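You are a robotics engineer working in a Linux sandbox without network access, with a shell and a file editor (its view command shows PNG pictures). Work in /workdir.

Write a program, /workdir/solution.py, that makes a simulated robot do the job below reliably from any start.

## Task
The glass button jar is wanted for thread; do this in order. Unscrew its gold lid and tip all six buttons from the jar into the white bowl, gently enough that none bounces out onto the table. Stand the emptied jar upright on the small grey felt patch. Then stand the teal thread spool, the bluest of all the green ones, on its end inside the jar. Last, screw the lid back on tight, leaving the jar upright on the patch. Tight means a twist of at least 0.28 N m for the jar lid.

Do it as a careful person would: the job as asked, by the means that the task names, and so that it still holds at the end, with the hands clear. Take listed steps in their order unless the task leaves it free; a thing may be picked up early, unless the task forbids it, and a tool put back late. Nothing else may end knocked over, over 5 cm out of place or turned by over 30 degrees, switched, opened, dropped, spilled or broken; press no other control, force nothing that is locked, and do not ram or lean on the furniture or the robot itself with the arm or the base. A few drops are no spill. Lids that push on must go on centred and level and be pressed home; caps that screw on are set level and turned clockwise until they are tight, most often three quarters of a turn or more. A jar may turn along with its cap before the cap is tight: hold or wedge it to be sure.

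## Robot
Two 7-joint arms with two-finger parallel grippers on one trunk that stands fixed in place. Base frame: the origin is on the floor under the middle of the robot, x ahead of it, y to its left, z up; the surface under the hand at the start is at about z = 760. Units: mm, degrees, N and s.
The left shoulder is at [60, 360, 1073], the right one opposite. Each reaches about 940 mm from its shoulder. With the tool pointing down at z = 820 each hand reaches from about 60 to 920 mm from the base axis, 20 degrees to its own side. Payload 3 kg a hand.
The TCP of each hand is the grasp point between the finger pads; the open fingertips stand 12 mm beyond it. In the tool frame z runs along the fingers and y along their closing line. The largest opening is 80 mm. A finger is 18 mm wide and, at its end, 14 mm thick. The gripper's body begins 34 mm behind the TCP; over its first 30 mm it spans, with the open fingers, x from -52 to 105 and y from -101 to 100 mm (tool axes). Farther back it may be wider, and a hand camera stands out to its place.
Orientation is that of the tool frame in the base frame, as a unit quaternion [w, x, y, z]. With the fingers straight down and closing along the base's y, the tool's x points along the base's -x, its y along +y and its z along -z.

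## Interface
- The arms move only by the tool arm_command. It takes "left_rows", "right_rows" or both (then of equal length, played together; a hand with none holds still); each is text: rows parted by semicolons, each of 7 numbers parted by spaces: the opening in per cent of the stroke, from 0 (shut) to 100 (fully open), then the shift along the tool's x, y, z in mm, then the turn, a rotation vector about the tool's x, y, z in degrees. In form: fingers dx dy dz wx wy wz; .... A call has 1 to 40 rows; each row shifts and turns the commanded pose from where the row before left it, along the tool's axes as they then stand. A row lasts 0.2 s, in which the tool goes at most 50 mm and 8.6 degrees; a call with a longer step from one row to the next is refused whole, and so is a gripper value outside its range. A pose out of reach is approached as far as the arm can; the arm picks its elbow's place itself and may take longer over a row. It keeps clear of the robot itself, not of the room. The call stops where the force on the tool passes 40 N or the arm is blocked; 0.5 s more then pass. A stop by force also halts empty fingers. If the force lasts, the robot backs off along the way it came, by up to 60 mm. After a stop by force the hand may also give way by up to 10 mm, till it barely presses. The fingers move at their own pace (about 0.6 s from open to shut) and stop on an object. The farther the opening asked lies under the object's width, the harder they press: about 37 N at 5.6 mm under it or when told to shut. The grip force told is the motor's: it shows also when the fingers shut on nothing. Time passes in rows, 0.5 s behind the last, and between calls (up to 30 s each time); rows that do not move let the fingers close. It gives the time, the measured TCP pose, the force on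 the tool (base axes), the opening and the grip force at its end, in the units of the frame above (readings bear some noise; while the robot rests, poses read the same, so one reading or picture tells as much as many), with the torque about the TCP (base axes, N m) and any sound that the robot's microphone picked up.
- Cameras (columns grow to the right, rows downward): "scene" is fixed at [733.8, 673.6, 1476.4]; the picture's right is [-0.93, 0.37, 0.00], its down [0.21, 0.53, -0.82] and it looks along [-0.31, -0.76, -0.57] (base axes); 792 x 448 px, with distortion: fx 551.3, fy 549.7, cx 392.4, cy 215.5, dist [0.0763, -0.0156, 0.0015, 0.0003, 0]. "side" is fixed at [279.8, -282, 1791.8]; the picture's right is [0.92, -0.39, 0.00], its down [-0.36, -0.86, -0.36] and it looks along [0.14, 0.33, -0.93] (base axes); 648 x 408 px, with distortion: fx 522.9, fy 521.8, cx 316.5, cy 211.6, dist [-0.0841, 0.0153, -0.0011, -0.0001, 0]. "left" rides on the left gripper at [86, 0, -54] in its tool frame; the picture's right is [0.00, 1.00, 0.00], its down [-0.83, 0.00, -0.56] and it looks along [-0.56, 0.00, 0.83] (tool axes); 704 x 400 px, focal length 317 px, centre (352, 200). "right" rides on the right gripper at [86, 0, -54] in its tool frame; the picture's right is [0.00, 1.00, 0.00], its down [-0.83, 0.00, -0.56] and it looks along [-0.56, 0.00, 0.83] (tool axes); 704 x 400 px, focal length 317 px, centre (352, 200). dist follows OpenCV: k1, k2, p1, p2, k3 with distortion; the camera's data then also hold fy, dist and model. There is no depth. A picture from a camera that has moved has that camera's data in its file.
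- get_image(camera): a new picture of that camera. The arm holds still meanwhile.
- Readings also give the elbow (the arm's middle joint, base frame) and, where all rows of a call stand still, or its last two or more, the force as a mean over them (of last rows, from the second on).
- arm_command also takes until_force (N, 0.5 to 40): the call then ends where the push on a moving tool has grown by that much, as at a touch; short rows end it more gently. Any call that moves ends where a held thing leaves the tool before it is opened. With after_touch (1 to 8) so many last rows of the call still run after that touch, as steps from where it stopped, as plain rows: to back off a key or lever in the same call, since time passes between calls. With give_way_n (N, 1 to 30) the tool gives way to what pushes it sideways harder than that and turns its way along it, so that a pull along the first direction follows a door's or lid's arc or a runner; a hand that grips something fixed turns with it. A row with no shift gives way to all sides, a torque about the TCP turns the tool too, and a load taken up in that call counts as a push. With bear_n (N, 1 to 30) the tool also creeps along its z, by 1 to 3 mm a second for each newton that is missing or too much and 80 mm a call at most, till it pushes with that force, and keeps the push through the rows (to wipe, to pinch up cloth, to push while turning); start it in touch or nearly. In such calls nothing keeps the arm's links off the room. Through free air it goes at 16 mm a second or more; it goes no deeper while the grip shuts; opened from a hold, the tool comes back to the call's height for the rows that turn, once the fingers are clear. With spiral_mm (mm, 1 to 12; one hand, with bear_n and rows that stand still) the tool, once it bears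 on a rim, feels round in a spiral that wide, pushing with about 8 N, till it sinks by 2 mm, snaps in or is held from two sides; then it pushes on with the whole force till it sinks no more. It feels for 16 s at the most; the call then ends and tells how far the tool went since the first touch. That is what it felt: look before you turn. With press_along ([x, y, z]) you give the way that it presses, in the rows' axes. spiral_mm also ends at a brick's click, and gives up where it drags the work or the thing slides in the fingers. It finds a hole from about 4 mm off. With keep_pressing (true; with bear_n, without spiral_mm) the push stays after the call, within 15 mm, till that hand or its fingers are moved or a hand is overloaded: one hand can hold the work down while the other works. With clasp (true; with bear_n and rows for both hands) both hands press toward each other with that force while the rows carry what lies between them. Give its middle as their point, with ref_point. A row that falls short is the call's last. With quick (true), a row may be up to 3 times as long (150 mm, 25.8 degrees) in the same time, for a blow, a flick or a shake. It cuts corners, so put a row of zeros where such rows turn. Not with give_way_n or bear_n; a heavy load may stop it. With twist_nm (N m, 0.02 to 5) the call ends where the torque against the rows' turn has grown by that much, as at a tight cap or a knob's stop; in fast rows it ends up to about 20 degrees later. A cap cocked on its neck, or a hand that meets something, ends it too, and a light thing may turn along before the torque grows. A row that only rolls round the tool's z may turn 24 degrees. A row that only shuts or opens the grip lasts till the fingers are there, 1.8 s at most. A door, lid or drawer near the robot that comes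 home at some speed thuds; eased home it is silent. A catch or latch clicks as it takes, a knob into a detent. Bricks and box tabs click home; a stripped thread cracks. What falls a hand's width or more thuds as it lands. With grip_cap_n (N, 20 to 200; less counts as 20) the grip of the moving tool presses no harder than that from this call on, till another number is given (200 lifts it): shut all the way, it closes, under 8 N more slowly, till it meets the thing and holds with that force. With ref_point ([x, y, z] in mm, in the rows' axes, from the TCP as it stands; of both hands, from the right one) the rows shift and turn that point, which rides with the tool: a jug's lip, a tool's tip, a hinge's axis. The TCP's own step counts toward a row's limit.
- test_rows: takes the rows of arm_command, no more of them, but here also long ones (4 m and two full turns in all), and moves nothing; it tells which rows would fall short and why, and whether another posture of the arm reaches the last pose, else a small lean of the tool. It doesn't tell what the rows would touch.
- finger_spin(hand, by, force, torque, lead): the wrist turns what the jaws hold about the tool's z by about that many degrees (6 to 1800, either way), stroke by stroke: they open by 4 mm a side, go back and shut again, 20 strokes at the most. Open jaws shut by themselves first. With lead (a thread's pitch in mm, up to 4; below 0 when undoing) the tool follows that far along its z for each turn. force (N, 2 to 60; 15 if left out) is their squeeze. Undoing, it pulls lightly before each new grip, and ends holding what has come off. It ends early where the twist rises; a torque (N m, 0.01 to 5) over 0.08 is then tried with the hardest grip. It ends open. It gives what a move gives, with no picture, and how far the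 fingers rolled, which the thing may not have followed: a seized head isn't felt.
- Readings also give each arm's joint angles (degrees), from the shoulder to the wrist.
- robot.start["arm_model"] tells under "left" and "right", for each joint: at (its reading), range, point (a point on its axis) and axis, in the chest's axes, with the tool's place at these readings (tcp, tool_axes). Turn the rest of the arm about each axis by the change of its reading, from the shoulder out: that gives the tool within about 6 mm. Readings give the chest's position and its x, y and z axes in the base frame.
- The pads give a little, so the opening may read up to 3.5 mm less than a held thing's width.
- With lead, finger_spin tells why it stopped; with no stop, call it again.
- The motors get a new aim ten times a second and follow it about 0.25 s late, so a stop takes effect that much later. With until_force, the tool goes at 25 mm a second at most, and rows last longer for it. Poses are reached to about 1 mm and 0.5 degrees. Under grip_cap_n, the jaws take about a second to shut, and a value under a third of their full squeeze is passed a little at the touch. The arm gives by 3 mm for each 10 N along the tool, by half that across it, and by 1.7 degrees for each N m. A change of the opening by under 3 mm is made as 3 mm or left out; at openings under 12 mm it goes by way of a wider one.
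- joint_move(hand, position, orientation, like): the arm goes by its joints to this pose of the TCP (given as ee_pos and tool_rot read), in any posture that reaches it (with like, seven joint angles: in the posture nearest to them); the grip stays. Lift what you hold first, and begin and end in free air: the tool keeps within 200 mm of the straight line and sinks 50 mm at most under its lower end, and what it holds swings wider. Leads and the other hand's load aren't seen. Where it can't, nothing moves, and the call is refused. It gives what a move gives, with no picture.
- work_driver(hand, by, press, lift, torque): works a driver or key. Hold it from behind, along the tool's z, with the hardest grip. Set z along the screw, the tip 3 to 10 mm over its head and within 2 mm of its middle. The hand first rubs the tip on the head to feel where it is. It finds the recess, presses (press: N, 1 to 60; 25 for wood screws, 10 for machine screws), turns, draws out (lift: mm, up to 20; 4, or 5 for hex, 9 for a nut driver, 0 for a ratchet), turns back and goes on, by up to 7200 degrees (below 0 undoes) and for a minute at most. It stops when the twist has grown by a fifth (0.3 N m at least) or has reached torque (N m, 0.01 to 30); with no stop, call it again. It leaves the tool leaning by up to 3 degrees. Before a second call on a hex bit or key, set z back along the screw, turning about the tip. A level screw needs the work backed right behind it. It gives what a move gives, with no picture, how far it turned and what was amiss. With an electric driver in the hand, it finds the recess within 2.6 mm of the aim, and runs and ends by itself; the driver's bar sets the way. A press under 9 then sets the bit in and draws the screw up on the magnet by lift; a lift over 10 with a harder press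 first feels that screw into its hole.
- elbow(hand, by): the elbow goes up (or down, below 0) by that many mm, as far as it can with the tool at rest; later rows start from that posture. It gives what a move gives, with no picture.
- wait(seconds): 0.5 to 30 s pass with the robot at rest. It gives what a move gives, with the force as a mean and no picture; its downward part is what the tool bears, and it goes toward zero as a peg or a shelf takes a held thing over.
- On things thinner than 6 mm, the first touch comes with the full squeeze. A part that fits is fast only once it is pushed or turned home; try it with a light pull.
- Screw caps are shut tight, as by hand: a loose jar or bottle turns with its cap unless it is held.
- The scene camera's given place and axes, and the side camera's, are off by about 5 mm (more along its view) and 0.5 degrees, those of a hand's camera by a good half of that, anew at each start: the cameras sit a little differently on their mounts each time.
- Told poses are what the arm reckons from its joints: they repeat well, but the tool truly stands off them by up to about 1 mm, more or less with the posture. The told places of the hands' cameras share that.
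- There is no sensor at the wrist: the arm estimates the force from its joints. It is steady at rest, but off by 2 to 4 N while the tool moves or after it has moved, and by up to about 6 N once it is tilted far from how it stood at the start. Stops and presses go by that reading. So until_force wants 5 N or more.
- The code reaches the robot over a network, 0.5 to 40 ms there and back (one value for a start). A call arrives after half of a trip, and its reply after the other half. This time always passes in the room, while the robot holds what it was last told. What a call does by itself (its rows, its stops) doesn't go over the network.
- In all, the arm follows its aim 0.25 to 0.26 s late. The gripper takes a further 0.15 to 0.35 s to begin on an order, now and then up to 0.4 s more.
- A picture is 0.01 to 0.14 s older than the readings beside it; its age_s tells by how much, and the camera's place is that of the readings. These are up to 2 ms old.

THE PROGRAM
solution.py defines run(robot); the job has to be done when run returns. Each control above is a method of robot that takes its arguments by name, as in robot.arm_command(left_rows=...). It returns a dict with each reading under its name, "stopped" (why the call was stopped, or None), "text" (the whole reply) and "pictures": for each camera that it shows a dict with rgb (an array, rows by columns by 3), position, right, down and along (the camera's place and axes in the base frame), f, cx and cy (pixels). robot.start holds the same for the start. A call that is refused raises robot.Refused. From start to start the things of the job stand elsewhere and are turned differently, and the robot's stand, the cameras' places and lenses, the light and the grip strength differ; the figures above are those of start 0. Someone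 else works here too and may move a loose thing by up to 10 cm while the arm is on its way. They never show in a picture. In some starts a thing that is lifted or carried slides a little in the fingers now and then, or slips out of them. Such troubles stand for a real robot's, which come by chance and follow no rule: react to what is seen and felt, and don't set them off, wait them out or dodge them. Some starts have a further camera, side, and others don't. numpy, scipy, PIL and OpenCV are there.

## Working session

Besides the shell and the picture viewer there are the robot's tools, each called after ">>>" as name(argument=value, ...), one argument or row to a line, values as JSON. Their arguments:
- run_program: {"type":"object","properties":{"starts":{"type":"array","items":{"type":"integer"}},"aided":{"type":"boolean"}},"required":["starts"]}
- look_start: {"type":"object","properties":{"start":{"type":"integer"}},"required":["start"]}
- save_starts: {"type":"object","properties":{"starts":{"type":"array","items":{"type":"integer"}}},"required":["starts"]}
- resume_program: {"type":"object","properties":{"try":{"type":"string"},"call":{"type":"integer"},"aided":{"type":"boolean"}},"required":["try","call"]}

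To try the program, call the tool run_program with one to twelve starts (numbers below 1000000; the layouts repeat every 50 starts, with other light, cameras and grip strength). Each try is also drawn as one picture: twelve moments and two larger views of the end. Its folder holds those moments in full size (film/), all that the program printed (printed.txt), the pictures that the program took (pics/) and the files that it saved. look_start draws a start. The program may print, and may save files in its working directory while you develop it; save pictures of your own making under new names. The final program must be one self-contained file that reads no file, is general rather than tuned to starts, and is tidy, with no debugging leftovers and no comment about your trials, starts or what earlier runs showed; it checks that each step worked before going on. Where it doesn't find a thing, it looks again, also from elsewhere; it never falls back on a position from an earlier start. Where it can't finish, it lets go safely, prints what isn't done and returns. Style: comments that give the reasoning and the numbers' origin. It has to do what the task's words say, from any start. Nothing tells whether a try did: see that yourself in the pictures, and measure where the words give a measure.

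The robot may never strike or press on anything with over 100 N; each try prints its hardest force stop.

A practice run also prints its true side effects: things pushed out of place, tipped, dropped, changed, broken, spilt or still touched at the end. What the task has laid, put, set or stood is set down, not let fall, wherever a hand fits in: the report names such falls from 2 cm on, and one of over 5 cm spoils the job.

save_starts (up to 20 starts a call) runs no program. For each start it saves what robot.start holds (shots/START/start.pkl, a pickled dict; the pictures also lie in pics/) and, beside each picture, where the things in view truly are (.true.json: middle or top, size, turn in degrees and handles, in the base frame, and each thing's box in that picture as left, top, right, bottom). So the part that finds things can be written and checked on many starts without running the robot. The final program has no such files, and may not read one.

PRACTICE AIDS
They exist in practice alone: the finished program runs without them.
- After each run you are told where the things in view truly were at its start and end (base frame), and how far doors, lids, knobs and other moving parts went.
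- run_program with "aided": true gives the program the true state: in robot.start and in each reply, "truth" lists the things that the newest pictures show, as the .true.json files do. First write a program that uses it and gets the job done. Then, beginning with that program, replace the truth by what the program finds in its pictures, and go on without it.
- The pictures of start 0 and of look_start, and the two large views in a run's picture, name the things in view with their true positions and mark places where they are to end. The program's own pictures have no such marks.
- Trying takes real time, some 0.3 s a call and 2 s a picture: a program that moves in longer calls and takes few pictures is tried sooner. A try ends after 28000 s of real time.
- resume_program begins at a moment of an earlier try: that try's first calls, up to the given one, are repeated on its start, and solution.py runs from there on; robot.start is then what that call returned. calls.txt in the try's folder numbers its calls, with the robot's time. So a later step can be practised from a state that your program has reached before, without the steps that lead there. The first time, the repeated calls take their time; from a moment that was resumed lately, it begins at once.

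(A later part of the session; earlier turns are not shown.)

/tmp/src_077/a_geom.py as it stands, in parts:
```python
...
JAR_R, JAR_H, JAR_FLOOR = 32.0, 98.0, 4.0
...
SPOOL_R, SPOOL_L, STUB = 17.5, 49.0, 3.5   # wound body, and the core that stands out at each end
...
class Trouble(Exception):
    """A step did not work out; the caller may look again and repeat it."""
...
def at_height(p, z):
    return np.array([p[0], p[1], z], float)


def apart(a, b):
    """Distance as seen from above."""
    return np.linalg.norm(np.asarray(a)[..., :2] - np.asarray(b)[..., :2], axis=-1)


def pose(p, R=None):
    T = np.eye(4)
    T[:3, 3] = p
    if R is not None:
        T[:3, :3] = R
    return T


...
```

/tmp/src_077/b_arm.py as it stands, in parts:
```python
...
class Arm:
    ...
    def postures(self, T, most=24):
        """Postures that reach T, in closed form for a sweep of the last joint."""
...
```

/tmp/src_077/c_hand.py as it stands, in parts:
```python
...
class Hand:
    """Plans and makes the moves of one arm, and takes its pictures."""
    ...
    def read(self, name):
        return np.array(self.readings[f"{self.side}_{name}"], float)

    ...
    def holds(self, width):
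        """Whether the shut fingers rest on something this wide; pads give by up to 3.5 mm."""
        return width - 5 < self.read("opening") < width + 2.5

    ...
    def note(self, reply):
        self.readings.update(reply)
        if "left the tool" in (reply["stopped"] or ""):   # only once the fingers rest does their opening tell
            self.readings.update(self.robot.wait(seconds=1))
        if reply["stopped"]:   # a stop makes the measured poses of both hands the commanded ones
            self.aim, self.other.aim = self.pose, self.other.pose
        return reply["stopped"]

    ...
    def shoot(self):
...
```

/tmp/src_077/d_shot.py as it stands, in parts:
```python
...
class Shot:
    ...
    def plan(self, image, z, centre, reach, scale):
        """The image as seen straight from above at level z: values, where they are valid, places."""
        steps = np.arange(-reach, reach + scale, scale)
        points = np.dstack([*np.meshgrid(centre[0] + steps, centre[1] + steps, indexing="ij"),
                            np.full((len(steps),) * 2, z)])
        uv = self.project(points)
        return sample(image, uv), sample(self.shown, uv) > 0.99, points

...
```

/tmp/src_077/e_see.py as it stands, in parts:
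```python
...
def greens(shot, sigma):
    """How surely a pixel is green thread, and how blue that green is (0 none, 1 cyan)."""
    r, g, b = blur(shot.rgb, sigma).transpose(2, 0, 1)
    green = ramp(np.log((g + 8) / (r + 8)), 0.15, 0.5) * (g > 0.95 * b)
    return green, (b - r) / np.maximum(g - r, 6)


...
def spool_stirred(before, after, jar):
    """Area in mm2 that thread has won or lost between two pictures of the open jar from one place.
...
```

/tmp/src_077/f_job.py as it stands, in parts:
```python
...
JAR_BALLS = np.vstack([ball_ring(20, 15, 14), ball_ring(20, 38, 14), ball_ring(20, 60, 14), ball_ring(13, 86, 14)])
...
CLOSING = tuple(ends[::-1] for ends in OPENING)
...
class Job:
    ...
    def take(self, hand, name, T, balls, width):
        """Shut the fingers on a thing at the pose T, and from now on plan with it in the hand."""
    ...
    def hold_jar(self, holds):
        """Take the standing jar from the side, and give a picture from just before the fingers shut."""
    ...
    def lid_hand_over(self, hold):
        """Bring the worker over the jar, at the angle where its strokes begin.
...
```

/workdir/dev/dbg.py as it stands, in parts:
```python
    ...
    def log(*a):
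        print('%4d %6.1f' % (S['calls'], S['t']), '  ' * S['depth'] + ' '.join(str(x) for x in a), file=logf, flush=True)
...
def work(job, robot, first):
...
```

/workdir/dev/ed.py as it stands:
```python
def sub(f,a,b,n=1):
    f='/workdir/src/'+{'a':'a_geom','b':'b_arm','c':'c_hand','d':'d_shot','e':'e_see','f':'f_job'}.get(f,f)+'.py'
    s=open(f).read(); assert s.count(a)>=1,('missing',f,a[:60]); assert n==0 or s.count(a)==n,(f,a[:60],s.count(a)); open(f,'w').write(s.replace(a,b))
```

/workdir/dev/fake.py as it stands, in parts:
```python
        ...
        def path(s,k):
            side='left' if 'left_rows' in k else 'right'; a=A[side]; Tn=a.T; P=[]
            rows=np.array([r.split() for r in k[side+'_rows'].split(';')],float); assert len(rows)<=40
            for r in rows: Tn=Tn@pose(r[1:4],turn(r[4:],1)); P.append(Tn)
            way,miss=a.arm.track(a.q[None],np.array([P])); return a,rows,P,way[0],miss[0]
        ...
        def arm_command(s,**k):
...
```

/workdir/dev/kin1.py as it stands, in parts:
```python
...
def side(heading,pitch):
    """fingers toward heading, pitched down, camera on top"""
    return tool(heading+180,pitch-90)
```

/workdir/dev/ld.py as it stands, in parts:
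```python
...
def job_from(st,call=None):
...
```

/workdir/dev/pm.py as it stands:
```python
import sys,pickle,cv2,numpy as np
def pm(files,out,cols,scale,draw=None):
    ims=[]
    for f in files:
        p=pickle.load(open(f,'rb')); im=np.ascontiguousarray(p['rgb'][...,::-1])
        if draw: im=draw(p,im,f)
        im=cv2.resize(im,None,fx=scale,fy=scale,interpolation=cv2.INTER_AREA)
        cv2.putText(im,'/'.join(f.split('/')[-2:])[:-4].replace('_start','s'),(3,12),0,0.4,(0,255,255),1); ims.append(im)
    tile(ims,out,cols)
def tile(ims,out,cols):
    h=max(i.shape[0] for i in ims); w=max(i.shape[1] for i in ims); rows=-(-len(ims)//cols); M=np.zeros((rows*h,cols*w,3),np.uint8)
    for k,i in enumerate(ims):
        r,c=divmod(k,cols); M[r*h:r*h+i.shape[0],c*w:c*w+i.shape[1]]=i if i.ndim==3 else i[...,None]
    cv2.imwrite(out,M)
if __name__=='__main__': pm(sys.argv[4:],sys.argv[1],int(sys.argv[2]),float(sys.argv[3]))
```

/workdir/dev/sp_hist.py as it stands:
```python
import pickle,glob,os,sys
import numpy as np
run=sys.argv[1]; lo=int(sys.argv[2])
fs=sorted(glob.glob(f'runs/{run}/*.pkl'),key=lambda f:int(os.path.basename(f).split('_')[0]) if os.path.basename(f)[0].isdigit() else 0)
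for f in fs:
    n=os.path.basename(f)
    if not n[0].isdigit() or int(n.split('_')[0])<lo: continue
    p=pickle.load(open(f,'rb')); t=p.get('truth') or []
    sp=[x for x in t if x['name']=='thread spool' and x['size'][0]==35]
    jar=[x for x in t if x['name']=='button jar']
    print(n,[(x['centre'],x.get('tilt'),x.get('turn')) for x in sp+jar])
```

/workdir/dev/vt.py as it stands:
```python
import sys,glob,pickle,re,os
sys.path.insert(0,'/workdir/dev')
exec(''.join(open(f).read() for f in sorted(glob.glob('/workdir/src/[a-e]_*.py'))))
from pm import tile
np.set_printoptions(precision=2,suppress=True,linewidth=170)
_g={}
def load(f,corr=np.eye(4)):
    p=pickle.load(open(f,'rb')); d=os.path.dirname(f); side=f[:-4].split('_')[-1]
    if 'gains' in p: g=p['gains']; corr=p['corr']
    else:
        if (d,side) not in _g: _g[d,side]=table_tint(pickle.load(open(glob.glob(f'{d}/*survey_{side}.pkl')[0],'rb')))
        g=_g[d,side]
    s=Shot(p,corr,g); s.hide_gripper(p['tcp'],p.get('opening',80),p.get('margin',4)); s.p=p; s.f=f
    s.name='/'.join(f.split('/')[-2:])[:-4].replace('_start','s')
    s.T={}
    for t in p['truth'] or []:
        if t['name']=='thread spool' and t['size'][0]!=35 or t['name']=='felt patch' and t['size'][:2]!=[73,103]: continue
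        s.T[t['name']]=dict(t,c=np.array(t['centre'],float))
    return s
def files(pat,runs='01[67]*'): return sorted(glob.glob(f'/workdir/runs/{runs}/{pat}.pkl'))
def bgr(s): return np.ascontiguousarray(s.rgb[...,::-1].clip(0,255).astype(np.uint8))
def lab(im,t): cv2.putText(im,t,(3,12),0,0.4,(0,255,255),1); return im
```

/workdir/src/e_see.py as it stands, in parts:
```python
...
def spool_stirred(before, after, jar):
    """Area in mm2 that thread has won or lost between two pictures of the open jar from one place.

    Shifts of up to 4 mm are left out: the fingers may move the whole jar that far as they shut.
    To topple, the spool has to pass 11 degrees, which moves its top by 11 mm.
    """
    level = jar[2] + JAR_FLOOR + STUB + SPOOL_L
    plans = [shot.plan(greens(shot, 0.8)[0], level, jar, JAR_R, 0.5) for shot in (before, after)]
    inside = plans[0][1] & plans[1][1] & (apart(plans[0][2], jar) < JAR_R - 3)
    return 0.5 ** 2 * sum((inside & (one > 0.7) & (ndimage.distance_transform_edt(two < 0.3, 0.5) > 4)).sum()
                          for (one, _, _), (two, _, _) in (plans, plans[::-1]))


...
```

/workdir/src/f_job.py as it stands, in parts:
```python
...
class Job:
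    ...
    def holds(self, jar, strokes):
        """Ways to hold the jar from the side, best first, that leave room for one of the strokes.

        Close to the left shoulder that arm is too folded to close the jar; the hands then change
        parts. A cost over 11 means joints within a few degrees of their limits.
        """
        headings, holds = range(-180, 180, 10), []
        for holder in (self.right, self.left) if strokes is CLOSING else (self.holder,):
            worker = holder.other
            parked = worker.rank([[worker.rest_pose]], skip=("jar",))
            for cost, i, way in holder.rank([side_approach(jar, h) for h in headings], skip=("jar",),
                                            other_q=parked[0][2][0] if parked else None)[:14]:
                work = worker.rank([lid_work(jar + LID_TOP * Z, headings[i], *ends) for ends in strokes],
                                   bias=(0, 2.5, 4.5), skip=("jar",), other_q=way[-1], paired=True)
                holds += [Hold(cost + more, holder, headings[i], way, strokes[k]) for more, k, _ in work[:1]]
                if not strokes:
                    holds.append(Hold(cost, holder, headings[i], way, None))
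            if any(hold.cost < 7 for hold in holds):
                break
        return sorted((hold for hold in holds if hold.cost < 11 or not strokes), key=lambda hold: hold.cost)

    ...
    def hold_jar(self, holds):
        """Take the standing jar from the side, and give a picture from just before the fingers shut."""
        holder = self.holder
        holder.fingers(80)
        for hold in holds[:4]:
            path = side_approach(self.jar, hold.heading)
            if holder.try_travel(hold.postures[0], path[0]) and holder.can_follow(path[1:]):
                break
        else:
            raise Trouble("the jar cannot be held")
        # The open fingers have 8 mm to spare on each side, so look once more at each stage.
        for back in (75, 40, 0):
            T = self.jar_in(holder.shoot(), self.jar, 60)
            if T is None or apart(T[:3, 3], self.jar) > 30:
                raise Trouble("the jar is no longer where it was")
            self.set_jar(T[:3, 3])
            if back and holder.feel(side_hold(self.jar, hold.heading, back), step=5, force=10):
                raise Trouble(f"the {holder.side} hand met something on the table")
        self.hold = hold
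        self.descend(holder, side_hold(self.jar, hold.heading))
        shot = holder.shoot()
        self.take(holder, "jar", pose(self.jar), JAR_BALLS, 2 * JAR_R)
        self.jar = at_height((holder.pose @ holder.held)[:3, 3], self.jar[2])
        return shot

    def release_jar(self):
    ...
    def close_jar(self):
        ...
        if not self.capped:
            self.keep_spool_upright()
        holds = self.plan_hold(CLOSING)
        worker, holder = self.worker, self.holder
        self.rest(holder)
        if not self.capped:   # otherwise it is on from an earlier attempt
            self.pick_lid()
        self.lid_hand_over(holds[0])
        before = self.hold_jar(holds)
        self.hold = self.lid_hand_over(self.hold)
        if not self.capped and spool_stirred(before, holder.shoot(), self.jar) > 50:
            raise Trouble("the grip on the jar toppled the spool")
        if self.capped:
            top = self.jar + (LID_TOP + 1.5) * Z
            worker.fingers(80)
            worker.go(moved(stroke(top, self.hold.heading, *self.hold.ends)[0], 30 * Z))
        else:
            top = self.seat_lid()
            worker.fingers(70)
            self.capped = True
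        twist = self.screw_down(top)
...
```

```bash
cd /workdir && cat src/a_geom.py src/b_arm.py
```

```text
"""Empty the button jar into the bowl, stand it on the felt, put the teal spool in and close it.

The holder, as a rule the right hand, takes the jar from the side and pours. The worker, the other
hand, deals with the lid and the spool.
Things are found with the two hand cameras and looked at again just before they are touched.
Units are mm, degrees and N; a pose is a 4 x 4 matrix in the base frame.
"""
from collections import namedtuple
from functools import partial

import cv2
import numpy as np
from scipy import ndimage
from scipy.optimize import least_squares
from scipy.spatial.distance import cdist
from scipy.spatial.transform import Rotation

# Sizes of the things, as measured on them. Heights on the jar count from its base.
TABLE = 760.0
JAR_R, JAR_H, JAR_FLOOR = 32.0, 98.0, 4.0
RING_R, RING_H = 25.4, 82.0          # centre line of the gold ring that stays on the neck
LID_R, LID_H, LID_TOP = 27.0, 15.0, 101.0
BOWL_R, BOWL_H = 60.0, 51.0
FELT_SIZE, FELT_H = (103.0, 73.0), 3.0
SPOOL_R, SPOOL_L, STUB = 17.5, 49.0, 3.5   # wound body, and the core that stands out at each end
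X, Y, Z = np.eye(3)


class Trouble(Exception):
    """A step did not work out; the caller may look again and repeat it."""


# ---------------------------------------------------------------- geometry

def unit(v):
    return v / np.linalg.norm(v, axis=-1, keepdims=True)


def turn(axis, degrees):
    return Rotation.from_rotvec(np.radians(degrees) * np.asarray(axis, float)).as_matrix()


def toward(heading):
    return turn(Z, heading) @ X


def heading_of(v):
    return np.degrees(np.arctan2(v[1], v[0]))


def angle_between(a, b):
    return np.degrees(np.arctan2(np.linalg.norm(np.cross(a, b)), a @ b))


def swing(a, b):
    """The smallest rotation that takes direction a to direction b."""
    return Rotation.align_vectors([b], [a])[0].as_matrix()


def at_height(p, z):
    return np.array([p[0], p[1], z], float)


def apart(a, b):
    """Distance as seen from above."""
    return np.linalg.norm(np.asarray(a)[..., :2] - np.asarray(b)[..., :2], axis=-1)


def pose(p, R=None):
    T = np.eye(4)
    T[:3, 3] = p
    if R is not None:
        T[:3, :3] = R
    return T


def moved(T, shift):
    return pose(T[:3, 3] + shift, T[:3, :3])


def backed(T, distance):
    """A tool pose drawn back along its fingers."""
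    return moved(T, -distance * T[:3, 2])


def spun(T, centre, degrees):
    """T turned about the vertical through centre."""
    return pose(centre, turn(Z, degrees)) @ pose(-np.asarray(centre)) @ T


def tool(heading, lean=0.0):
    """Tool orientation: fingers swung from straight down toward heading by lean.

    With a positive lean the hand's camera is on the lower side, with a negative one on top.
    """
    return turn(Z, heading) @ turn(Y, -lean) @ np.diag([-1.0, 1.0, -1.0])


def densify(poses, step, twist):
    """The poses with enough others between them that no step is over step mm or twist degrees."""
    out = [poses[0]]
    for a, b in zip(poses, poses[1:]):
        shift = b[:3, 3] - a[:3, 3]
        spin = Rotation.from_matrix(a[:3, :3].T @ b[:3, :3]).as_rotvec(degrees=True)
        n = max(1, int(np.ceil(max(np.linalg.norm(shift) / step, np.linalg.norm(spin) / twist) - 1e-6)))
        parts = np.arange(1, n + 1)[:, None] / n
        turns = Rotation.from_rotvec(parts * spin, degrees=True).as_matrix()
        out += [pose(a[:3, 3] + s * shift, a[:3, :3] @ R) for s, R in zip(parts, turns)]
    return out


# ---------------------------------------------------------------- arm model

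# Link offsets, from the joint points of robot.start["arm_model"].
UPPER_ARM = np.array([82.5, 0.0, 316.0])
FOREARM = np.array([-82.5, 0.0, 384.0])
WRIST = np.array([-88.0, 0.0, 207.0])

# Balls that cover the arm: link, centre in that link's frame, radius. Link 7 is the tool frame,
# with the gripper's body, the box on its back, the camera with its stalk, and the fingers.
BALLS = np.array(
    [(0, 0, 0, -260, 100), (0, 0, 0, -150, 70), (1, 0, -65, 0, 65), (2, 0, 65, 0, 65),
     (2, 0, 30, 100, 62), (2, 0, 0, 190, 60), (3, 30, 20, 270, 60), (3, 82, 50, 316, 60),
     (4, 0, -50, 0, 60), (4, -52, -20, 64, 60), (5, 0, 0, -230, 58), (5, 0, 40, -160, 50),
     (5, 0, 75, -90, 42), (5, 0, 75, 0, 56), (6, 0, 0, 0, 52), (6, -88, 0, 0, 48),
     (6, -88, 0, -40, 48), (7, 0, 0, -135, 47), (7, 0, -70, -135, 27), (7, 0, 75, -115, 22)]
    + [(7, 0, y, z, 24) for y in (-80, -40, 0, 40, 80) for z in (-54, -90)]
    + [(7, -34, 0, -60, 22), (7, 93, 0, -68, 22), (7, 55, 0, -85, 12)]
    + [(7, 0, y, -8, 22) for y in (-47, 0, 47)], float)
LINK = BALLS[:, 0].astype(int)
BULK = np.flatnonzero(LINK > 1)[:-3]   # all that moves, but for the fingers
NO_LOAD = np.zeros((0, 4))


def about(axis, angles):
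    """Rotations about one coordinate axis, for an array of angles in radians."""
    angles = np.asarray(angles, float)
    i, j = (axis + 1) % 3, (axis + 2) % 3
    R = np.zeros(angles.shape + (3, 3))
    R[..., axis, axis] = 1
    R[..., i, i] = R[..., j, j] = np.cos(angles)
    R[..., j, i] = np.sin(angles)
    R[..., i, j] = -R[..., j, i]
    return R


def wrap(angle, middle=0.0):
    return (angle - middle + np.pi) % (2 * np.pi) - np.pi + middle


class Arm:
    """Kinematics of one arm. Joint angles are radians, and may come in arrays of any shape."""

    def __init__(self, start, side):
        model = start["arm_model"][side]
        self.shoulder = np.add(model["point"][0], start["chest position"])
        self.sense = np.sign(model["axis"][0][2])
        self.low, self.high = np.radians(model["range"]).T
        # With these link offsets the arm is at full stretch at 27 degrees of the elbow.
        self.low[3] = np.radians(25)

    def frames(self, q):
        R = np.broadcast_to(np.eye(3), q.shape[:-1] + (3, 3))
        origin = np.broadcast_to(self.shoulder, q.shape[:-1] + (3,))
        turns, origins = [R], [origin]
        for i, offset in enumerate((None, None, None, UPPER_ARM, FOREARM, None, WRIST)):
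            if offset is not None:
                origin = origin + R @ offset
            R = R @ (about(1, q[..., i]) if i % 2 else about(2, self.sense * q[..., i]))
            turns.append(R)
            origins.append(origin)
        return np.stack(turns, -3), np.stack(origins, -2)

    def tcp(self, q):
        R, origin = self.frames(q)
        return pose(origin[7], R[7])

    def balls(self, q, load=NO_LOAD):
        """Centres and radii of the arm's balls, followed by those of a load (tool frame)."""
        R, origin = self.frames(q)
        table = np.vstack([BALLS[:, 1:], load])
        link = np.append(LINK, np.full(len(load), 7))
        centres = origin[..., link, :] + np.einsum("...nij,nj->...ni", R[..., link, :, :], table[:, :3])
        return centres, table[:, 3]

    def room(self, q):
        """Degrees left to the nearest joint limit."""
        return np.degrees(np.minimum(q - self.low, self.high - q).min(-1))

    def postures(self, T, most=24):
        """Postures that reach T, in closed form for a sweep of the last joint."""
        q7 = np.arange(self.low[6], self.high[6], np.radians(3))
        R6 = T[:3, :3] @ about(2, -self.sense * q7)
        reach = T[:3, 3] - R6 @ WRIST - self.shoulder
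        a, b = np.linalg.norm(UPPER_ARM), np.linalg.norm(FOREARM)
        cosine = ((reach ** 2).sum(1) - a * a - b * b) / (2 * a * b)
        q4 = (np.arccos(cosine.clip(-1, 1)) + np.arctan2(UPPER_ARM[0], UPPER_ARM[2])
              - np.arctan2(FOREARM[0], FOREARM[2]))
        # The shoulder-to-wrist vector in frames 4 and 6 fixes the two joints between them.
        v4 = about(1, -q4) @ UPPER_ARM + FOREARM
        v6 = np.einsum("nji,nj->ni", R6, reach)
        sine = -v6[:, 1] / v4[:, 0]
        real = (abs(cosine) < 1) & (abs(sine) < 1)
        q4, q7, R6, v4, v6, sine = (x[real] for x in (q4, q7, R6, v4, v6, sine))
        found = []
        for q5 in (np.arcsin(sine), np.pi - np.arcsin(sine)):
            q6 = wrap(np.arctan2(v4[:, 0] * np.cos(q5), v4[:, 2]) - np.arctan2(v6[:, 0], v6[:, 2]),
                      (self.low[5] + self.high[5]) / 2)
            R3 = R6 @ about(1, -q6) @ about(2, -q5) @ about(1, -q4)
            for k in (1, -1):
                q1 = self.sense * np.arctan2(k * R3[:, 1, 2], k * R3[:, 0, 2])
                q2 = k * np.arccos(R3[:, 2, 2].clip(-1, 1))
                q3 = self.sense * np.arctan2(k * R3[:, 2, 1], -k * R3[:, 2, 0])
                found.append(np.stack([q1, q2, q3, q4, self.sense * wrap(q5), q6, q7], 1))
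        q = np.concatenate(found)
        q = q[(self.room(q) > 3) & (abs(q[:, 2]) < np.radians(100))]   # elbow not folded under
        return q[::int(np.ceil(len(q) / most)) or 1]

    def track(self, q, paths):
        """Follow n tool paths from n postures with least joint motion, much as rows do.

        Gives the postures on the way and the worst miss of each path in mm.
        """
        lever = 300.0   # mm that count as much as one radian
        way, miss = [], np.zeros(len(q))
        for T in paths.swapaxes(0, 1):
            for _ in range(3):
                R, origin = self.frames(q)
                spin = np.cross(R[:, 7], T[:, :3, :3], axis=1).sum(2) / 2
                error = np.hstack([(T[:, :3, 3] - origin[:, 7]) / lever, spin])
                axes = np.stack([R[:, i + 1, :, 1] if i % 2 else self.sense * R[:, i + 1, :, 2]
                                 for i in range(7)], 1)
                J = np.concatenate([np.cross(axes, origin[:, 7:] - origin[:, 1:]) / lever, axes], 2)
                step = J @ np.linalg.solve(J.swapaxes(1, 2) @ J + 1e-3 * np.eye(6), error[..., None])
                q = (q + step[..., 0].clip(-0.3, 0.3)).clip(self.low, self.high)
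            miss = np.maximum(miss, lever * np.linalg.norm(error, axis=1))
            way.append(q)
        return np.stack(way, 1), miss


# ---------------------------------------------------------------- the room

GRID_ORIGIN = np.array([100.0, -700.0])   # the map covers what the arms can reach of the table
GRID_SHAPE, CELL = (190, 290), 5.0


def grid_points():
    cells = np.stack(np.indices(GRID_SHAPE), -1)
    return np.dstack([GRID_ORIGIN + CELL * cells, np.full(GRID_SHAPE, TABLE)])


def cell_of(p):
    return tuple(np.rint((p[:2] - GRID_ORIGIN) / CELL).astype(int).clip(0, np.array(GRID_SHAPE) - 1))


class World:
    """What the arms have to keep off: the job's things as upright cylinders, and the clutter."""

    def __init__(self):
        self.things = {}                     # name: (foot, radius, height)
        self.bare = np.zeros(GRID_SHAPE)     # mm from each cell to the end of the bare table
        self.heights = np.zeros(GRID_SHAPE)  # height of the clutter on each cell
        self.field = None                    # mm from each voxel to the clutter

    def set_clutter(self, heights):
        self.heights = heights
        coarse = ndimage.maximum_filter(heights, 2)[::2, ::2]
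        solid = coarse[..., None] > np.maximum(2 * CELL * np.arange(50), 8)
        self.field = ndimage.distance_transform_edt(~solid, 2 * CELL).astype(np.float32)

    def add_clutter(self, points):
        near = np.any([apart(grid_points(), p) < 40 for p in points], 0)
        self.set_clutter(np.maximum(self.heights, near * (points[:, 2].mean() - TABLE)))

    def clutter_gap(self, points):
        if self.field is None:
            return np.full(points.shape[:-1], np.inf)
        index = np.rint((points - at_height(GRID_ORIGIN, TABLE)) / (2 * CELL)).astype(int)
        inside = index.clip(0, np.array(self.field.shape) - 1)
        return self.field[tuple(np.moveaxis(inside, -1, 0))] + 2 * CELL * abs(index - inside).max(-1)

    def things_gap(self, points, skip):
        gap = np.full(points.shape[:-1], np.inf)
        for name, (foot, radius, height) in self.things.items():
            if name not in skip:
                beside, above = apart(points, foot) - radius, points[..., 2] - foot[2] - height
                gap = np.minimum(gap, np.hypot(beside.clip(0), above.clip(0)))
        return gap
```

```bash
cd /workdir && python3 dev/sp_hist.py 077_start231 280 | cut -c1-150; ./lg 077_start231 282 298 | grep -v find_ | cut -c1-170; sed -n '/^ *\(28[3-9]\|29[0-5]\)/p' runs/077_start231/poses.txt | sed 's/L \[.*\] R /R /' | cut -c1-200; python3 dev/pm.py /tmp/m.png 3 0.7 $(ls runs/077_start231/*hold_jar_right.pkl | tail -2) $(ls runs/077_start231/*close_jar_right.pkl | head -1)
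```

```text
285_hold_jar_right.pkl [([430.0, 475.0, 795.0], 0, None), ([431.0, 476.0, 812.0], 0, None)]
287_hold_jar_right.pkl [([430.0, 475.0, 795.0], 0, None), ([431.0, 476.0, 812.0], 0, None)]
289_hold_jar_right.pkl [([430.0, 475.0, 795.0], 0, None), ([431.0, 476.0, 812.0], 0, None)]
292_hold_jar_right.pkl [([443.0, 471.0, 795.0], 13, None), ([439.0, 475.0, 812.0], 0, None)]
296_close_jar_right.pkl [([436.0, 471.0, 795.0], 13, None), ([431.0, 475.0, 812.0], 0, None)]
297_see_jar_in_hand_right.pkl [([436.0, 471.0, 795.0], 13, None), ([431.0, 475.0, 812.0], 0, None)]
300_seat_lid_right.pkl [([436.0, 471.0, 795.0], 13, None), ([431.0, 475.0, 812.0], 0, None)]
302_seat_lid_right.pkl [([436.0, 471.0, 795.0], 13, None), ([431.0, 475.0, 812.0], 0, None)]
333_close_jar_right.pkl [([430.0, 474.0, 795.0], 0, None), ([431.0, 475.0, 812.0], 0, None)]
344_see_felt_left.pkl [([430.0, 474.0, 795.0], 0, None), ([431.0, 475.0, 812.0], 0, None)]
346_see_jar_left.pkl [([430.0, 474.0, 795.0], 0, None), ([431.0, 475.0, 812.0], 0, None)]
 285 421.9 shot 285_hold_jar_right.pkl
 286 425.1 right.feel T[432.6 394.3 816.] z[0 99 -14] -> False T[433.2 394.3 815.4] z[0 99 -14] 
 287 425.1 shot 287_hold_jar_right.pkl
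 288 427.4 right.feel T[432.9 429.9 816.] z[0 99 -14] -> False T[433.4 429.9 815.8] z[1 99 -14] 
 289 427.4 shot 289_hold_jar_right.pkl
 289 427.4 descend right T[432.8 469.1 816.] z[0 99 -14]
 290 430.0 right.feel T[432.8 469.1 816.] z[0 99 -14] -> False T[431.4 468.7 816.7] z[0 99 -14] 
 292 430.9 shot 292_hold_jar_right.pkl
 292 430.9 take right jar T[432.8 475.1 763.]  64
 293 433.9 <hold_jar -> . 
 293 433.9 lid_hand_over [5]
 295 434.8 <lid_hand_over -> [5] 
 296 434.8 shot 296_close_jar_right.pkl
 296 434.8 spool_stirred . [431.6 475.1 763.] -> 37 
 296 434.8 seat_lid 
 296 434.8 see_jar_in_hand 
 297 434.8 shot 297_see_jar_in_hand_right.pkl
 297 434.8 <see_jar_in_hand -> . 
283 joint R [431.4,394.1,876.0] o79.9 F[-0.3,0.0,2.1] M[-0.1,0.35,0.31] q[83,62,-32,79,149,55,46]
286 arm_c R [433.2,394.3,815.4] o79.9 F[-1.2,1.9,0.6] M[-0.13,0.27,0.02] q[78,68,-26,73,150,55,42]
288 arm_c R [433.4,429.9,815.8] o79.9 F[-1.5,-1.4,0.9] M[-0.21,0.11,-0.15] q[75,74,-23,59,148,47,44]
290 arm_c R [431.4,468.7,816.7] o79.9 F[-0.4,0.6,2.2] M[-0.25,0.3,0.17] q[75,94,-42,26,156,36,61]
291 arm_c R [431.8,468.5,815.8] o79.9 F[-1.2,0.3,0.9] M[-0.27,0.44,0.01] q[77,96,-49,28,162,37,63]
293 arm_c R [431.7,468.6,815.9] o63.6 F[-2.2,0.5,0.8] M[-0.26,0.45,0.06] q[77,96,-49,28,162,37,63]
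294 joint R [431.7,468.6,815.9] o63.6 F[-2.2,0.6,0.8] M[-0.27,0.44,0.06] q[77,96,-49,28,162,37,63]
```

View /tmp/m.png

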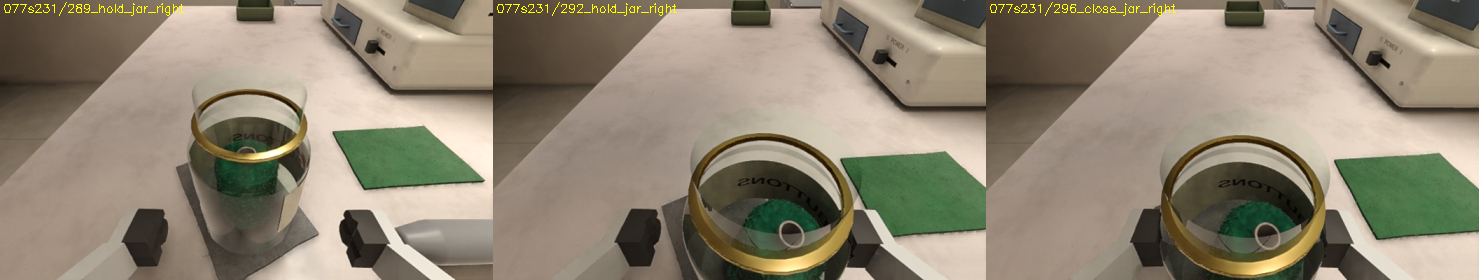

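```bash
cd /workdir; python3 - <<'E'
import glob,re
out=[]
for run in sorted(glob.glob('runs/0[67][0-9]_*')):
    try: log=open(run+'/log.txt').read(); poses={int(l.split()[0]):l for l in open(run+'/poses.txt')}
    except: continue
    for m in re.finditer(r'^ *(\d+) +[\d.]+ +take (left|right) jar .* 64\s*$',log,re.M):
        c=int(m[1])+1
        if c not in poses: continue
        q=re.findall(r'q\[([^\]]*)\]',poses[c])[m[2]=='right']
        out.append((int(q.split(',')[3]),run[5:],c,m[2]))
out.sort(); print(len(out)); print(out[:22])
E
cat dev/ld.py | head -30
```

```text
0
[]
# exec: job_from(state file, poses call) builds a Job offline
exec(open('/workdir/dev/vt.py').read()); exec(open('/workdir/src/f_job.py').read())
def job_from(st,call=None):
    d,hands,world,start=pickle.load(open(st,'rb')); run=os.path.dirname(st); call=call or int(os.path.basename(st).split('_')[1])
    s=pickle.load(open('/workdir/shots/0/start.pkl','rb')); s.update(start)
    class R: start=s
    job=Job(R); job.__dict__.update(d); job.world.__dict__.update(world)
    l=[l for l in open(run+'/poses.txt') if int(l.split()[0])<=call][-1]
    for h,q in zip((job.left,job.right),re.findall(r'q(\[[^]]*\])',l)):
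        h.__dict__.update(hands[h.side]); T=h.arm.tcp(np.radians(eval(q)))
        h.readings.update({h.side+'_joint angles':eval(q),h.side+'_ee_pos':T[:3,3],h.side+'_tool_rot':np.roll(Rotation.from_matrix(T[:3,:3]).as_quat(),1)})
    return job
```

```bash
cd /workdir && python3 - <<'E'
import glob,re
out=[]
for run in sorted(glob.glob('runs/0[67][0-9]_*')):
    try: log=open(run+'/log.txt').read(); poses={int(l.split()[0]):l for l in open(run+'/poses.txt')}
    except: continue
    for m in re.finditer(r'^ *(\d+) +[\d.]+ +take (left|right) jar .* 64\.00',log,re.M):
        c=int(m[1])+1
        if c not in poses: continue
        q=re.findall(r'q\[([^\]]*)\]',poses[c])[m[2]=='right']
        out.append((int(q.split(',')[3]),run[5:],c,m[2]))
out.sort(); print(len(out)); print(out[:22])
exec(open('dev/ld.py').read())
job=job_from('runs/077_start231/state_254_close_jar.st')
for h in job.holds(job.jar,CLOSING): print(h.cost,h.holder.side,h.heading,np.degrees(h.postures[:,3]).round())
E
```

```text
185
[(26, '072_start181', 293, 'right'), (28, '077_start231', 293, 'right'), (29, '071_start181', 291, 'right'), (50, '069_start160', 287, 'right'), (51, '063_start151', 473, 'right'), (51, '063_start151', 508, 'right'), (52, '063_start151', 380, 'right'), (52, '068_start151', 380, 'right'), (53, '063_start151', 277, 'right'), (56, '069_start161', 267, 'right'), (61, '061_start139', 320, 'right'), (64, '077_start239', 300, 'right'), (67, '069_start164', 325, 'right'), (72, '069_start162', 272, 'right'), (80, '069_start159', 323, 'right'), (85, '063_start157', 257, 'right'), (86, '060_start122', 265, 'right'), (86, '071_start189', 331, 'right'), (87, '061_start131', 338, 'right'), (87, '063_start158', 300, 'right'), (87, '070_start176', 261, 'right'), (89, '061_start126', 265, 'right')]
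9.022605362361993 right 90 [80. 78. 75. 60. 30.]
```

```bash
cd /workdir && python3 - <<'E'
exec(open('dev/ed.py').read())
sub('f','''                                            other_q=parked[0][2][0] if parked else None)[:14]:
''','''                                            other_q=parked[0][2][0] if parked else None)[:14]:
                if way[-1][3] < np.radians(42):   # within 6 mm of full stretch the hand swerves into the jar
                    continue
''')
sub('f','''        """Take the standing jar from the side, and give a picture from just before the fingers shut."""''','''        """Take the standing jar from the side."""''')
sub('f','''        shot = holder.shoot()
        self.take(holder, "jar", pose(self.jar), JAR_BALLS, 2 * JAR_R)
        self.jar = at_height((holder.pose @ holder.held)[:3, 3], self.jar[2])
        return shot
''','''        self.take(holder, "jar", pose(self.jar), JAR_BALLS, 2 * JAR_R)
        self.jar = at_height((holder.pose @ holder.held)[:3, 3], self.jar[2])
''')
sub('f','''        before = self.hold_jar(holds)
        self.hold = self.lid_hand_over(self.hold)
        if not self.capped and spool_stirred(before, holder.shoot(), self.jar) > 50:
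            raise Trouble("the grip on the jar toppled the spool")
''','''        before = worker.shoot()
        self.hold_jar(holds)
        if not self.capped and spool_stirred(before, worker.shoot(), self.jar) > 40:
            raise Trouble("the spool moved as the jar was taken")
        self.hold = self.lid_hand_over(self.hold)
''')
E
cat > dev/x_topple.py <<'E'
def EXTRA(job, robot):
    shut, N = Hand.shut_on, [0]
    def shut2(h, width):
        shut(h, width)
        if width > 60 and 'close_jar' == DBG['stack'][-3] and N[0] < 4:
            d = [(0, 0, 14), (0, 14, 0), (0, 0, -14), (0, -14, 0)][N[0]]; N[0] += 1
            v = np.array(d, float); w = h.pose[:3, :3] @ v; w[2] = 0; v = h.pose[:3, :3].T @ w
            r = lambda s: '0 %.2f %.2f %.2f 0 0 0' % tuple(s * v)
            h.note(robot.arm_command(**{h.side + '_rows': '; '.join([r(1), r(-2), r(2), r(-1), r(0), r(0), r(0)])}))
    Hand.shut_on = shut2
    work(job, robot, 'close_jar')
E
ls runs/077_start225/*.st; ./mk d runs/077_start225/state_*_close_jar.st close_jar dev/x_topple.py
```

```text
runs/077_start225/state_0_survey.st
runs/077_start225/state_115_pour.st
runs/077_start225/state_132_check_empty.st
runs/077_start225/state_155_spool_to_jar.st
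runs/077_start225/state_231_close_jar.st
runs/077_start225/state_316_leave_jar.st
runs/077_start225/state_61_open_jar.st
2462 solution.py
```

>>> resume_program(
  try="077_start225",
  call=231,
  aided=true,
)

```text
start 225: the program ran to its end; ended at 820 s after 323 calls; force stops 0; side effects: none; picture: runs/078_start225/film.png
truly, at the start (base frame, mm): button jar middle [282.0, -114.0, 809.0], turned 142.0 degrees; damping bowl middle [388.0, -323.0, 786.0], turned -27.0 degrees; button middle [271.0, -106.0, 766.0], turned 142.0 degrees; button middle [280.0, -128.0, 766.0], turned -178.0 degrees; button middle [295.0, -109.0, 766.0], turned -138.0 degrees; button middle [269.0, -119.0, 769.0], turned -98.0 degrees; button middle [293.0, -122.0, 769.0], turned -58.0 degrees; button middle [284.0, -100.0, 769.0], turned -18.0 degrees; felt patch middle [413.0, 164.0, 761.0], turned -43.0 degrees; thread spool middle [708.0, 89.0, 778.0], turned 31.0 degrees; snap press lever middle [712.0, -260.0, 1070.0], turned to -0.0 degrees (shut 0.0, open 32.0); jar lid middle [282.0, -114.0, 854.0], turned 142.0 degrees; taped bottle green thread spool middle [559.0, 66.0, 777.0], turned 34.0 degrees; forest green thread spool middle [551.0, 144.0, 775.0], turned 33.0 degrees; press ram middle [772.0, -260.0, 922.0], slid to -0.0 (shut 0.0, open 39.0); taped bottle green thread spool middle [586.0, 86.0, 777.0], turned 34.0 degrees
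truly, at the end (base frame, mm): button jar middle [412.0, 170.0, 812.0], turned 154.0 degrees; damping bowl middle [388.0, -323.0, 786.0], turned -27.0 degrees; button middle [376.0, -337.0, 772.0], turned 43.0 degrees; button middle [367.0, -330.0, 776.0], turned 46.0 degrees; button middle [408.0, -323.0, 772.0], turned -157.0 degrees; button middle [390.0, -340.0, 769.0], turned 158.0 degrees; button middle [371.0, -320.0, 772.0], turned -90.0 degrees; button middle [401.0, -335.0, 772.0], turned -64.0 degrees; felt patch middle [415.0, 169.0, 761.0], turned -43.0 degrees; thread spool middle [417.0, 179.0, 795.0], turned 142.0 degrees; stitch length dial middle [594.0, 601.0, 978.0], turned to -20.0 degrees (shut -60.0, open 60.0); handwheel middle [655.0, 531.0, 975.0], turned to -0.0 degrees (shut 0.0, open 360.0); stitch pattern dial middle [594.0, 601.0, 895.0], turned to -60.0 degrees (shut -60.0, open 60.0); linen square middle [504.0, -623.0, 773.0], its own corners [[370.0, -502.0, 773.0], [379.0, -739.0, 774.0], [621.0, -736.0, 773.0], [614.0, -499.0, 774.0]], 100% lying open; pressing mat middle [500.0, -620.0, 766.0], turned -89.0 degrees
truly, parts that move: snap press lever turns from 0 (shut) to 32 (open) degrees: -0 at the start, -0 to -0 on the way, -0 at the end; press ram slides from 0 (shut) to 39 (open) mm: -0 at the start, -0 to -0 on the way, -0 at the end; lint roller drum turns from 0 (shut) to 360 (open) degrees: 0 at the start, 0 to 0 on the way, 0 at the end; power switch slides from 0 (shut) to 22 (open) mm: 0 at the start, 0 to 0 on the way, 0 at the end; stitch length dial turns from -60 (shut) to 60 (open) degrees: -20 at the start, -20 to -20 on the way, -20 at the end; handwheel turns from 0 (shut) to 360 (open) degrees: -0 at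 the start, -0 to -0 on the way, -0 at the end; stitch pattern dial turns from -60 (shut) to 60 (open) degrees: -60 at the start, -60 to -60 on the way, -60 at the end
While screwing the lid on: the spool moved as the jar was taken
While screwing the lid on: the spool moved as the jar was taken
The lid is tightened to about 0.63 N m.
Done.
```

```bash
cd /workdir && grep -n "spool_stirred\|<spool_in_jar" runs/078_start225/log.txt | cut -c1-150; python3 dev/sp_hist.py 078_start225 227 | grep "close_jar\|spool_in_jar\|see_felt" | cut -c1-150;  python3 dev/pm.py /tmp/m.png 2 0.8 $(ls runs/078_start225/*close_jar_left.pkl)
```

```text
26: 237  334.2     <spool_in_jar -> 0.25  
99: 268  373.4   spool_stirred . [410.5 164.4 763. ] -> 101.75  
144: 291  409.4     <spool_in_jar -> 5.46  
234: 329  474.1     <spool_in_jar -> 0.98  
309: 361  514.8   spool_stirred . [408.9 165.3 763. ] -> 45.25  
354: 384  551.5     <spool_in_jar -> 6.43  
443: 423  619.1     <spool_in_jar -> 0.89  
745: 476  695.0   spool_stirred . [382.1  21.5 760. ] -> 0.00  
237_spool_in_jar_left.pkl [([412.0, 163.0, 795.0], 0, None), ([411.0, 163.0, 812.0], 0, None)]
253_close_jar_left.pkl [([412.0, 163.0, 795.0], 0, None), ([411.0, 163.0, 812.0], 0, None)]
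268_close_jar_left.pkl [([405.0, 163.0, 795.0], 14, None), ([410.0, 164.0, 812.0], 0, None)]
291_spool_in_jar_left.pkl [([405.0, 163.0, 795.0], 14, None), ([410.0, 164.0, 812.0], 0, None)]
329_spool_in_jar_left.pkl [([416.0, 171.0, 795.0], 0, None), ([409.0, 164.0, 812.0], 0, None)]
346_close_jar_left.pkl [([416.0, 171.0, 795.0], 0, None), ([409.0, 164.0, 812.0], 0, None)]
361_close_jar_left.pkl [([414.0, 163.0, 795.0], 20, None), ([409.0, 165.0, 812.0], 0, None)]
384_spool_in_jar_left.pkl [([410.0, 164.0, 795.0], 19, None), ([409.0, 165.0, 812.0], 0, None)]
423_spool_in_jar_left.pkl [([416.0, 177.0, 795.0], 0, None), ([412.0, 168.0, 812.0], 0, None)]
461_close_jar_left.pkl [([389.0, 28.0, 792.0], 0, None), ([382.0, 20.0, 809.0], 0, None)]
476_close_jar_left.pkl [([389.0, 29.0, 792.0], 0, None), ([382.0, 21.0, 809.0], 0, None)]
517_close_jar_right.pkl [([390.0, 29.0, 792.0], 0, None), ([383.0, 21.0, 809.0], 0, None)]
529_see_felt_left.pkl [([390.0, 29.0, 792.0], 0, None), ([383.0, 21.0, 809.0], 0, None)]
549_see_felt_left.pkl [([417.0, 179.0, 795.0], 0, None), ([412.0, 170.0, 812.0], 0, None)]
```

View /tmp/m.png

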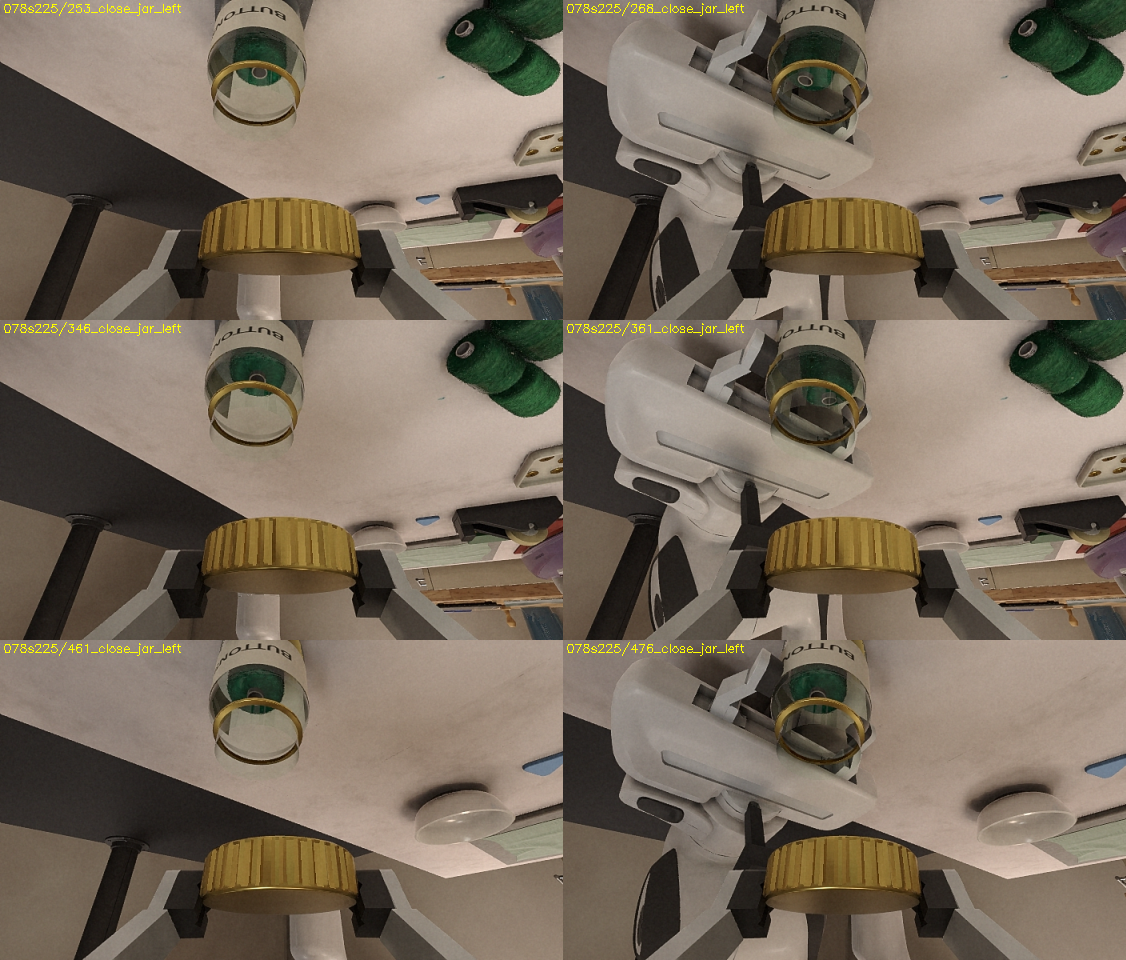

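```bash
cd /workdir && cat > dev/b_stir.py <<'E'
exec(open('/workdir/dev/vt.py').read())
import sys
rows=[]
for pre in sys.argv[1:]:
  for run in sorted(glob.glob(f'runs/{pre}*')):
    log=open(run+'/log.txt').read()
    for m in re.finditer(r'^ *(\d+) .*spool_stirred \. \[([^\]]*)\] -> ([\d.]+)',log,re.M):
        c=int(m[1]); jar=np.array(m[2].split(),float)
        fs=sorted(f for f in glob.glob(run+'/*close_jar*.pkl') if int(os.path.basename(f).split('_')[0])<=c)[-2:]
        shots=[load(f) for f in fs]; shots=[s[0] if isinstance(s,tuple) else s for s in shots]
        level=jar[2]+JAR_FLOOR+STUB+SPOOL_L
        P=[s.plan(greens(s,0.8)[0],level,jar,JAR_R,0.5) for s in shots]
        inside=P[0][1]&P[1][1]&(apart(P[0][2],jar)<JAR_R-3)
        def v(hi,lo,tol): return [0.25*(inside&(a[0]>hi)&(ndimage.distance_transform_edt(b[0]<lo,0.5)>tol)).sum() for a,b in (P,P[::-1])]
        print(run[5:],c,m[3],'%.0f'%spool_stirred(*shots,jar),v(.7,.3,4),v(.5,.3,4),v(.5,.25,3),v(.4,.2,3),v(.35,.15,3))
        rows.append(np.vstack([np.dstack([p[0]*inside]*3)*255 for p in P]+[s.plan(s.rgb,level,jar,JAR_R,0.5)[0] for s in shots]))
cv2.imwrite('/tmp/m.png',cv2.resize(np.hstack(rows).astype(np.uint8)[...,::-1],None,fx=1.2,fy=1.2))
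E
grep -n "def load" -A10 dev/vt.py; python3 dev/b_stir.py 078
```

```text
7:def load(f,corr=np.eye(4)):
8-    p=pickle.load(open(f,'rb')); d=os.path.dirname(f); side=f[:-4].split('_')[-1]
9-    if 'gains' in p: g=p['gains']; corr=p['corr']
10-    else:
11-        if (d,side) not in _g: _g[d,side]=table_tint(pickle.load(open(glob.glob(f'{d}/*survey_{side}.pkl')[0],'rb')))
12-        g=_g[d,side]
13-    s=Shot(p,corr,g); s.hide_gripper(p['tcp'],p.get('opening',80),p.get('margin',4)); s.p=p; s.f=f
14-    s.name='/'.join(f.split('/')[-2:])[:-4].replace('_start','s')
15-    s.T={}
16-    for t in p['truth'] or []:
17-        if t['name']=='thread spool' and t['size'][0]!=35 or t['name']=='felt patch' and t['size'][:2]!=[73,103]: continue
078_start225 268 101.75 103 [np.float64(42.25), np.float64(60.75)] [np.float64(54.25), np.float64(86.0)] [np.float64(72.0), np.float64(114.5)] [np.float64(74.0), np.float64(133.0)] [np.float64(74.0), np.float64(137.75)]
078_start225 361 45.25 45 [np.float64(8.25), np.float64(36.75)] [np.float64(12.25), np.float64(51.25)] [np.float64(25.5), np.float64(70.5)] [np.float64(26.5), np.float64(82.75)] [np.float64(25.75), np.float64(89.25)]
078_start225 476 0.00 0 [np.float64(0.0), np.float64(0.0)] [np.float64(0.0), np.float64(0.0)] [np.float64(0.0), np.float64(0.0)] [np.float64(0.0), np.float64(0.0)] [np.float64(0.0), np.float64(0.0)]
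```

View /tmp/m.png

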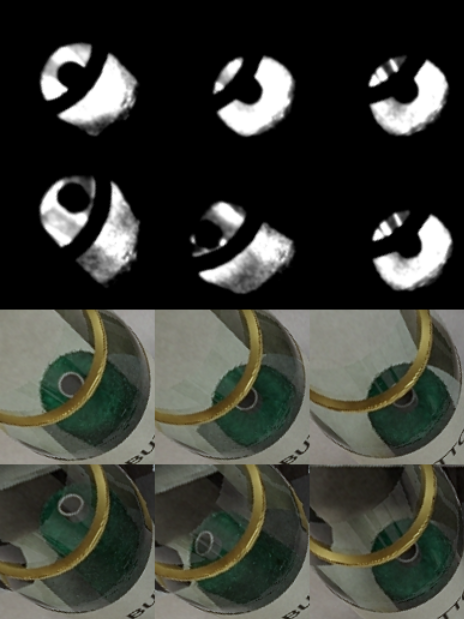

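```bash
cd /workdir && python3 - <<'E'
exec(open('dev/ed.py').read())
sub('e','(one > 0.7) & (ndimage.distance_transform_edt(two < 0.3, 0.5) > 4)','(one > 0.5) & (ndimage.distance_transform_edt(two < 0.25, 0.5) > 3)')
sub('e','Shifts of up to 4 mm are left out','Shifts of up to 3 mm are left out')
sub('e','To topple, the spool has to pass 11 degrees, which moves its top by 11 mm.','To topple, the spool has to pass 11 degrees, which moves its top by 11 mm and gives about 100 mm2.')
sub('f','worker.shoot(), self.jar) > 40:','worker.shoot(), self.jar) > 30:')
E
./mk d; awk 'length>120' src/*.py
```

```text
2449 solution.py
```

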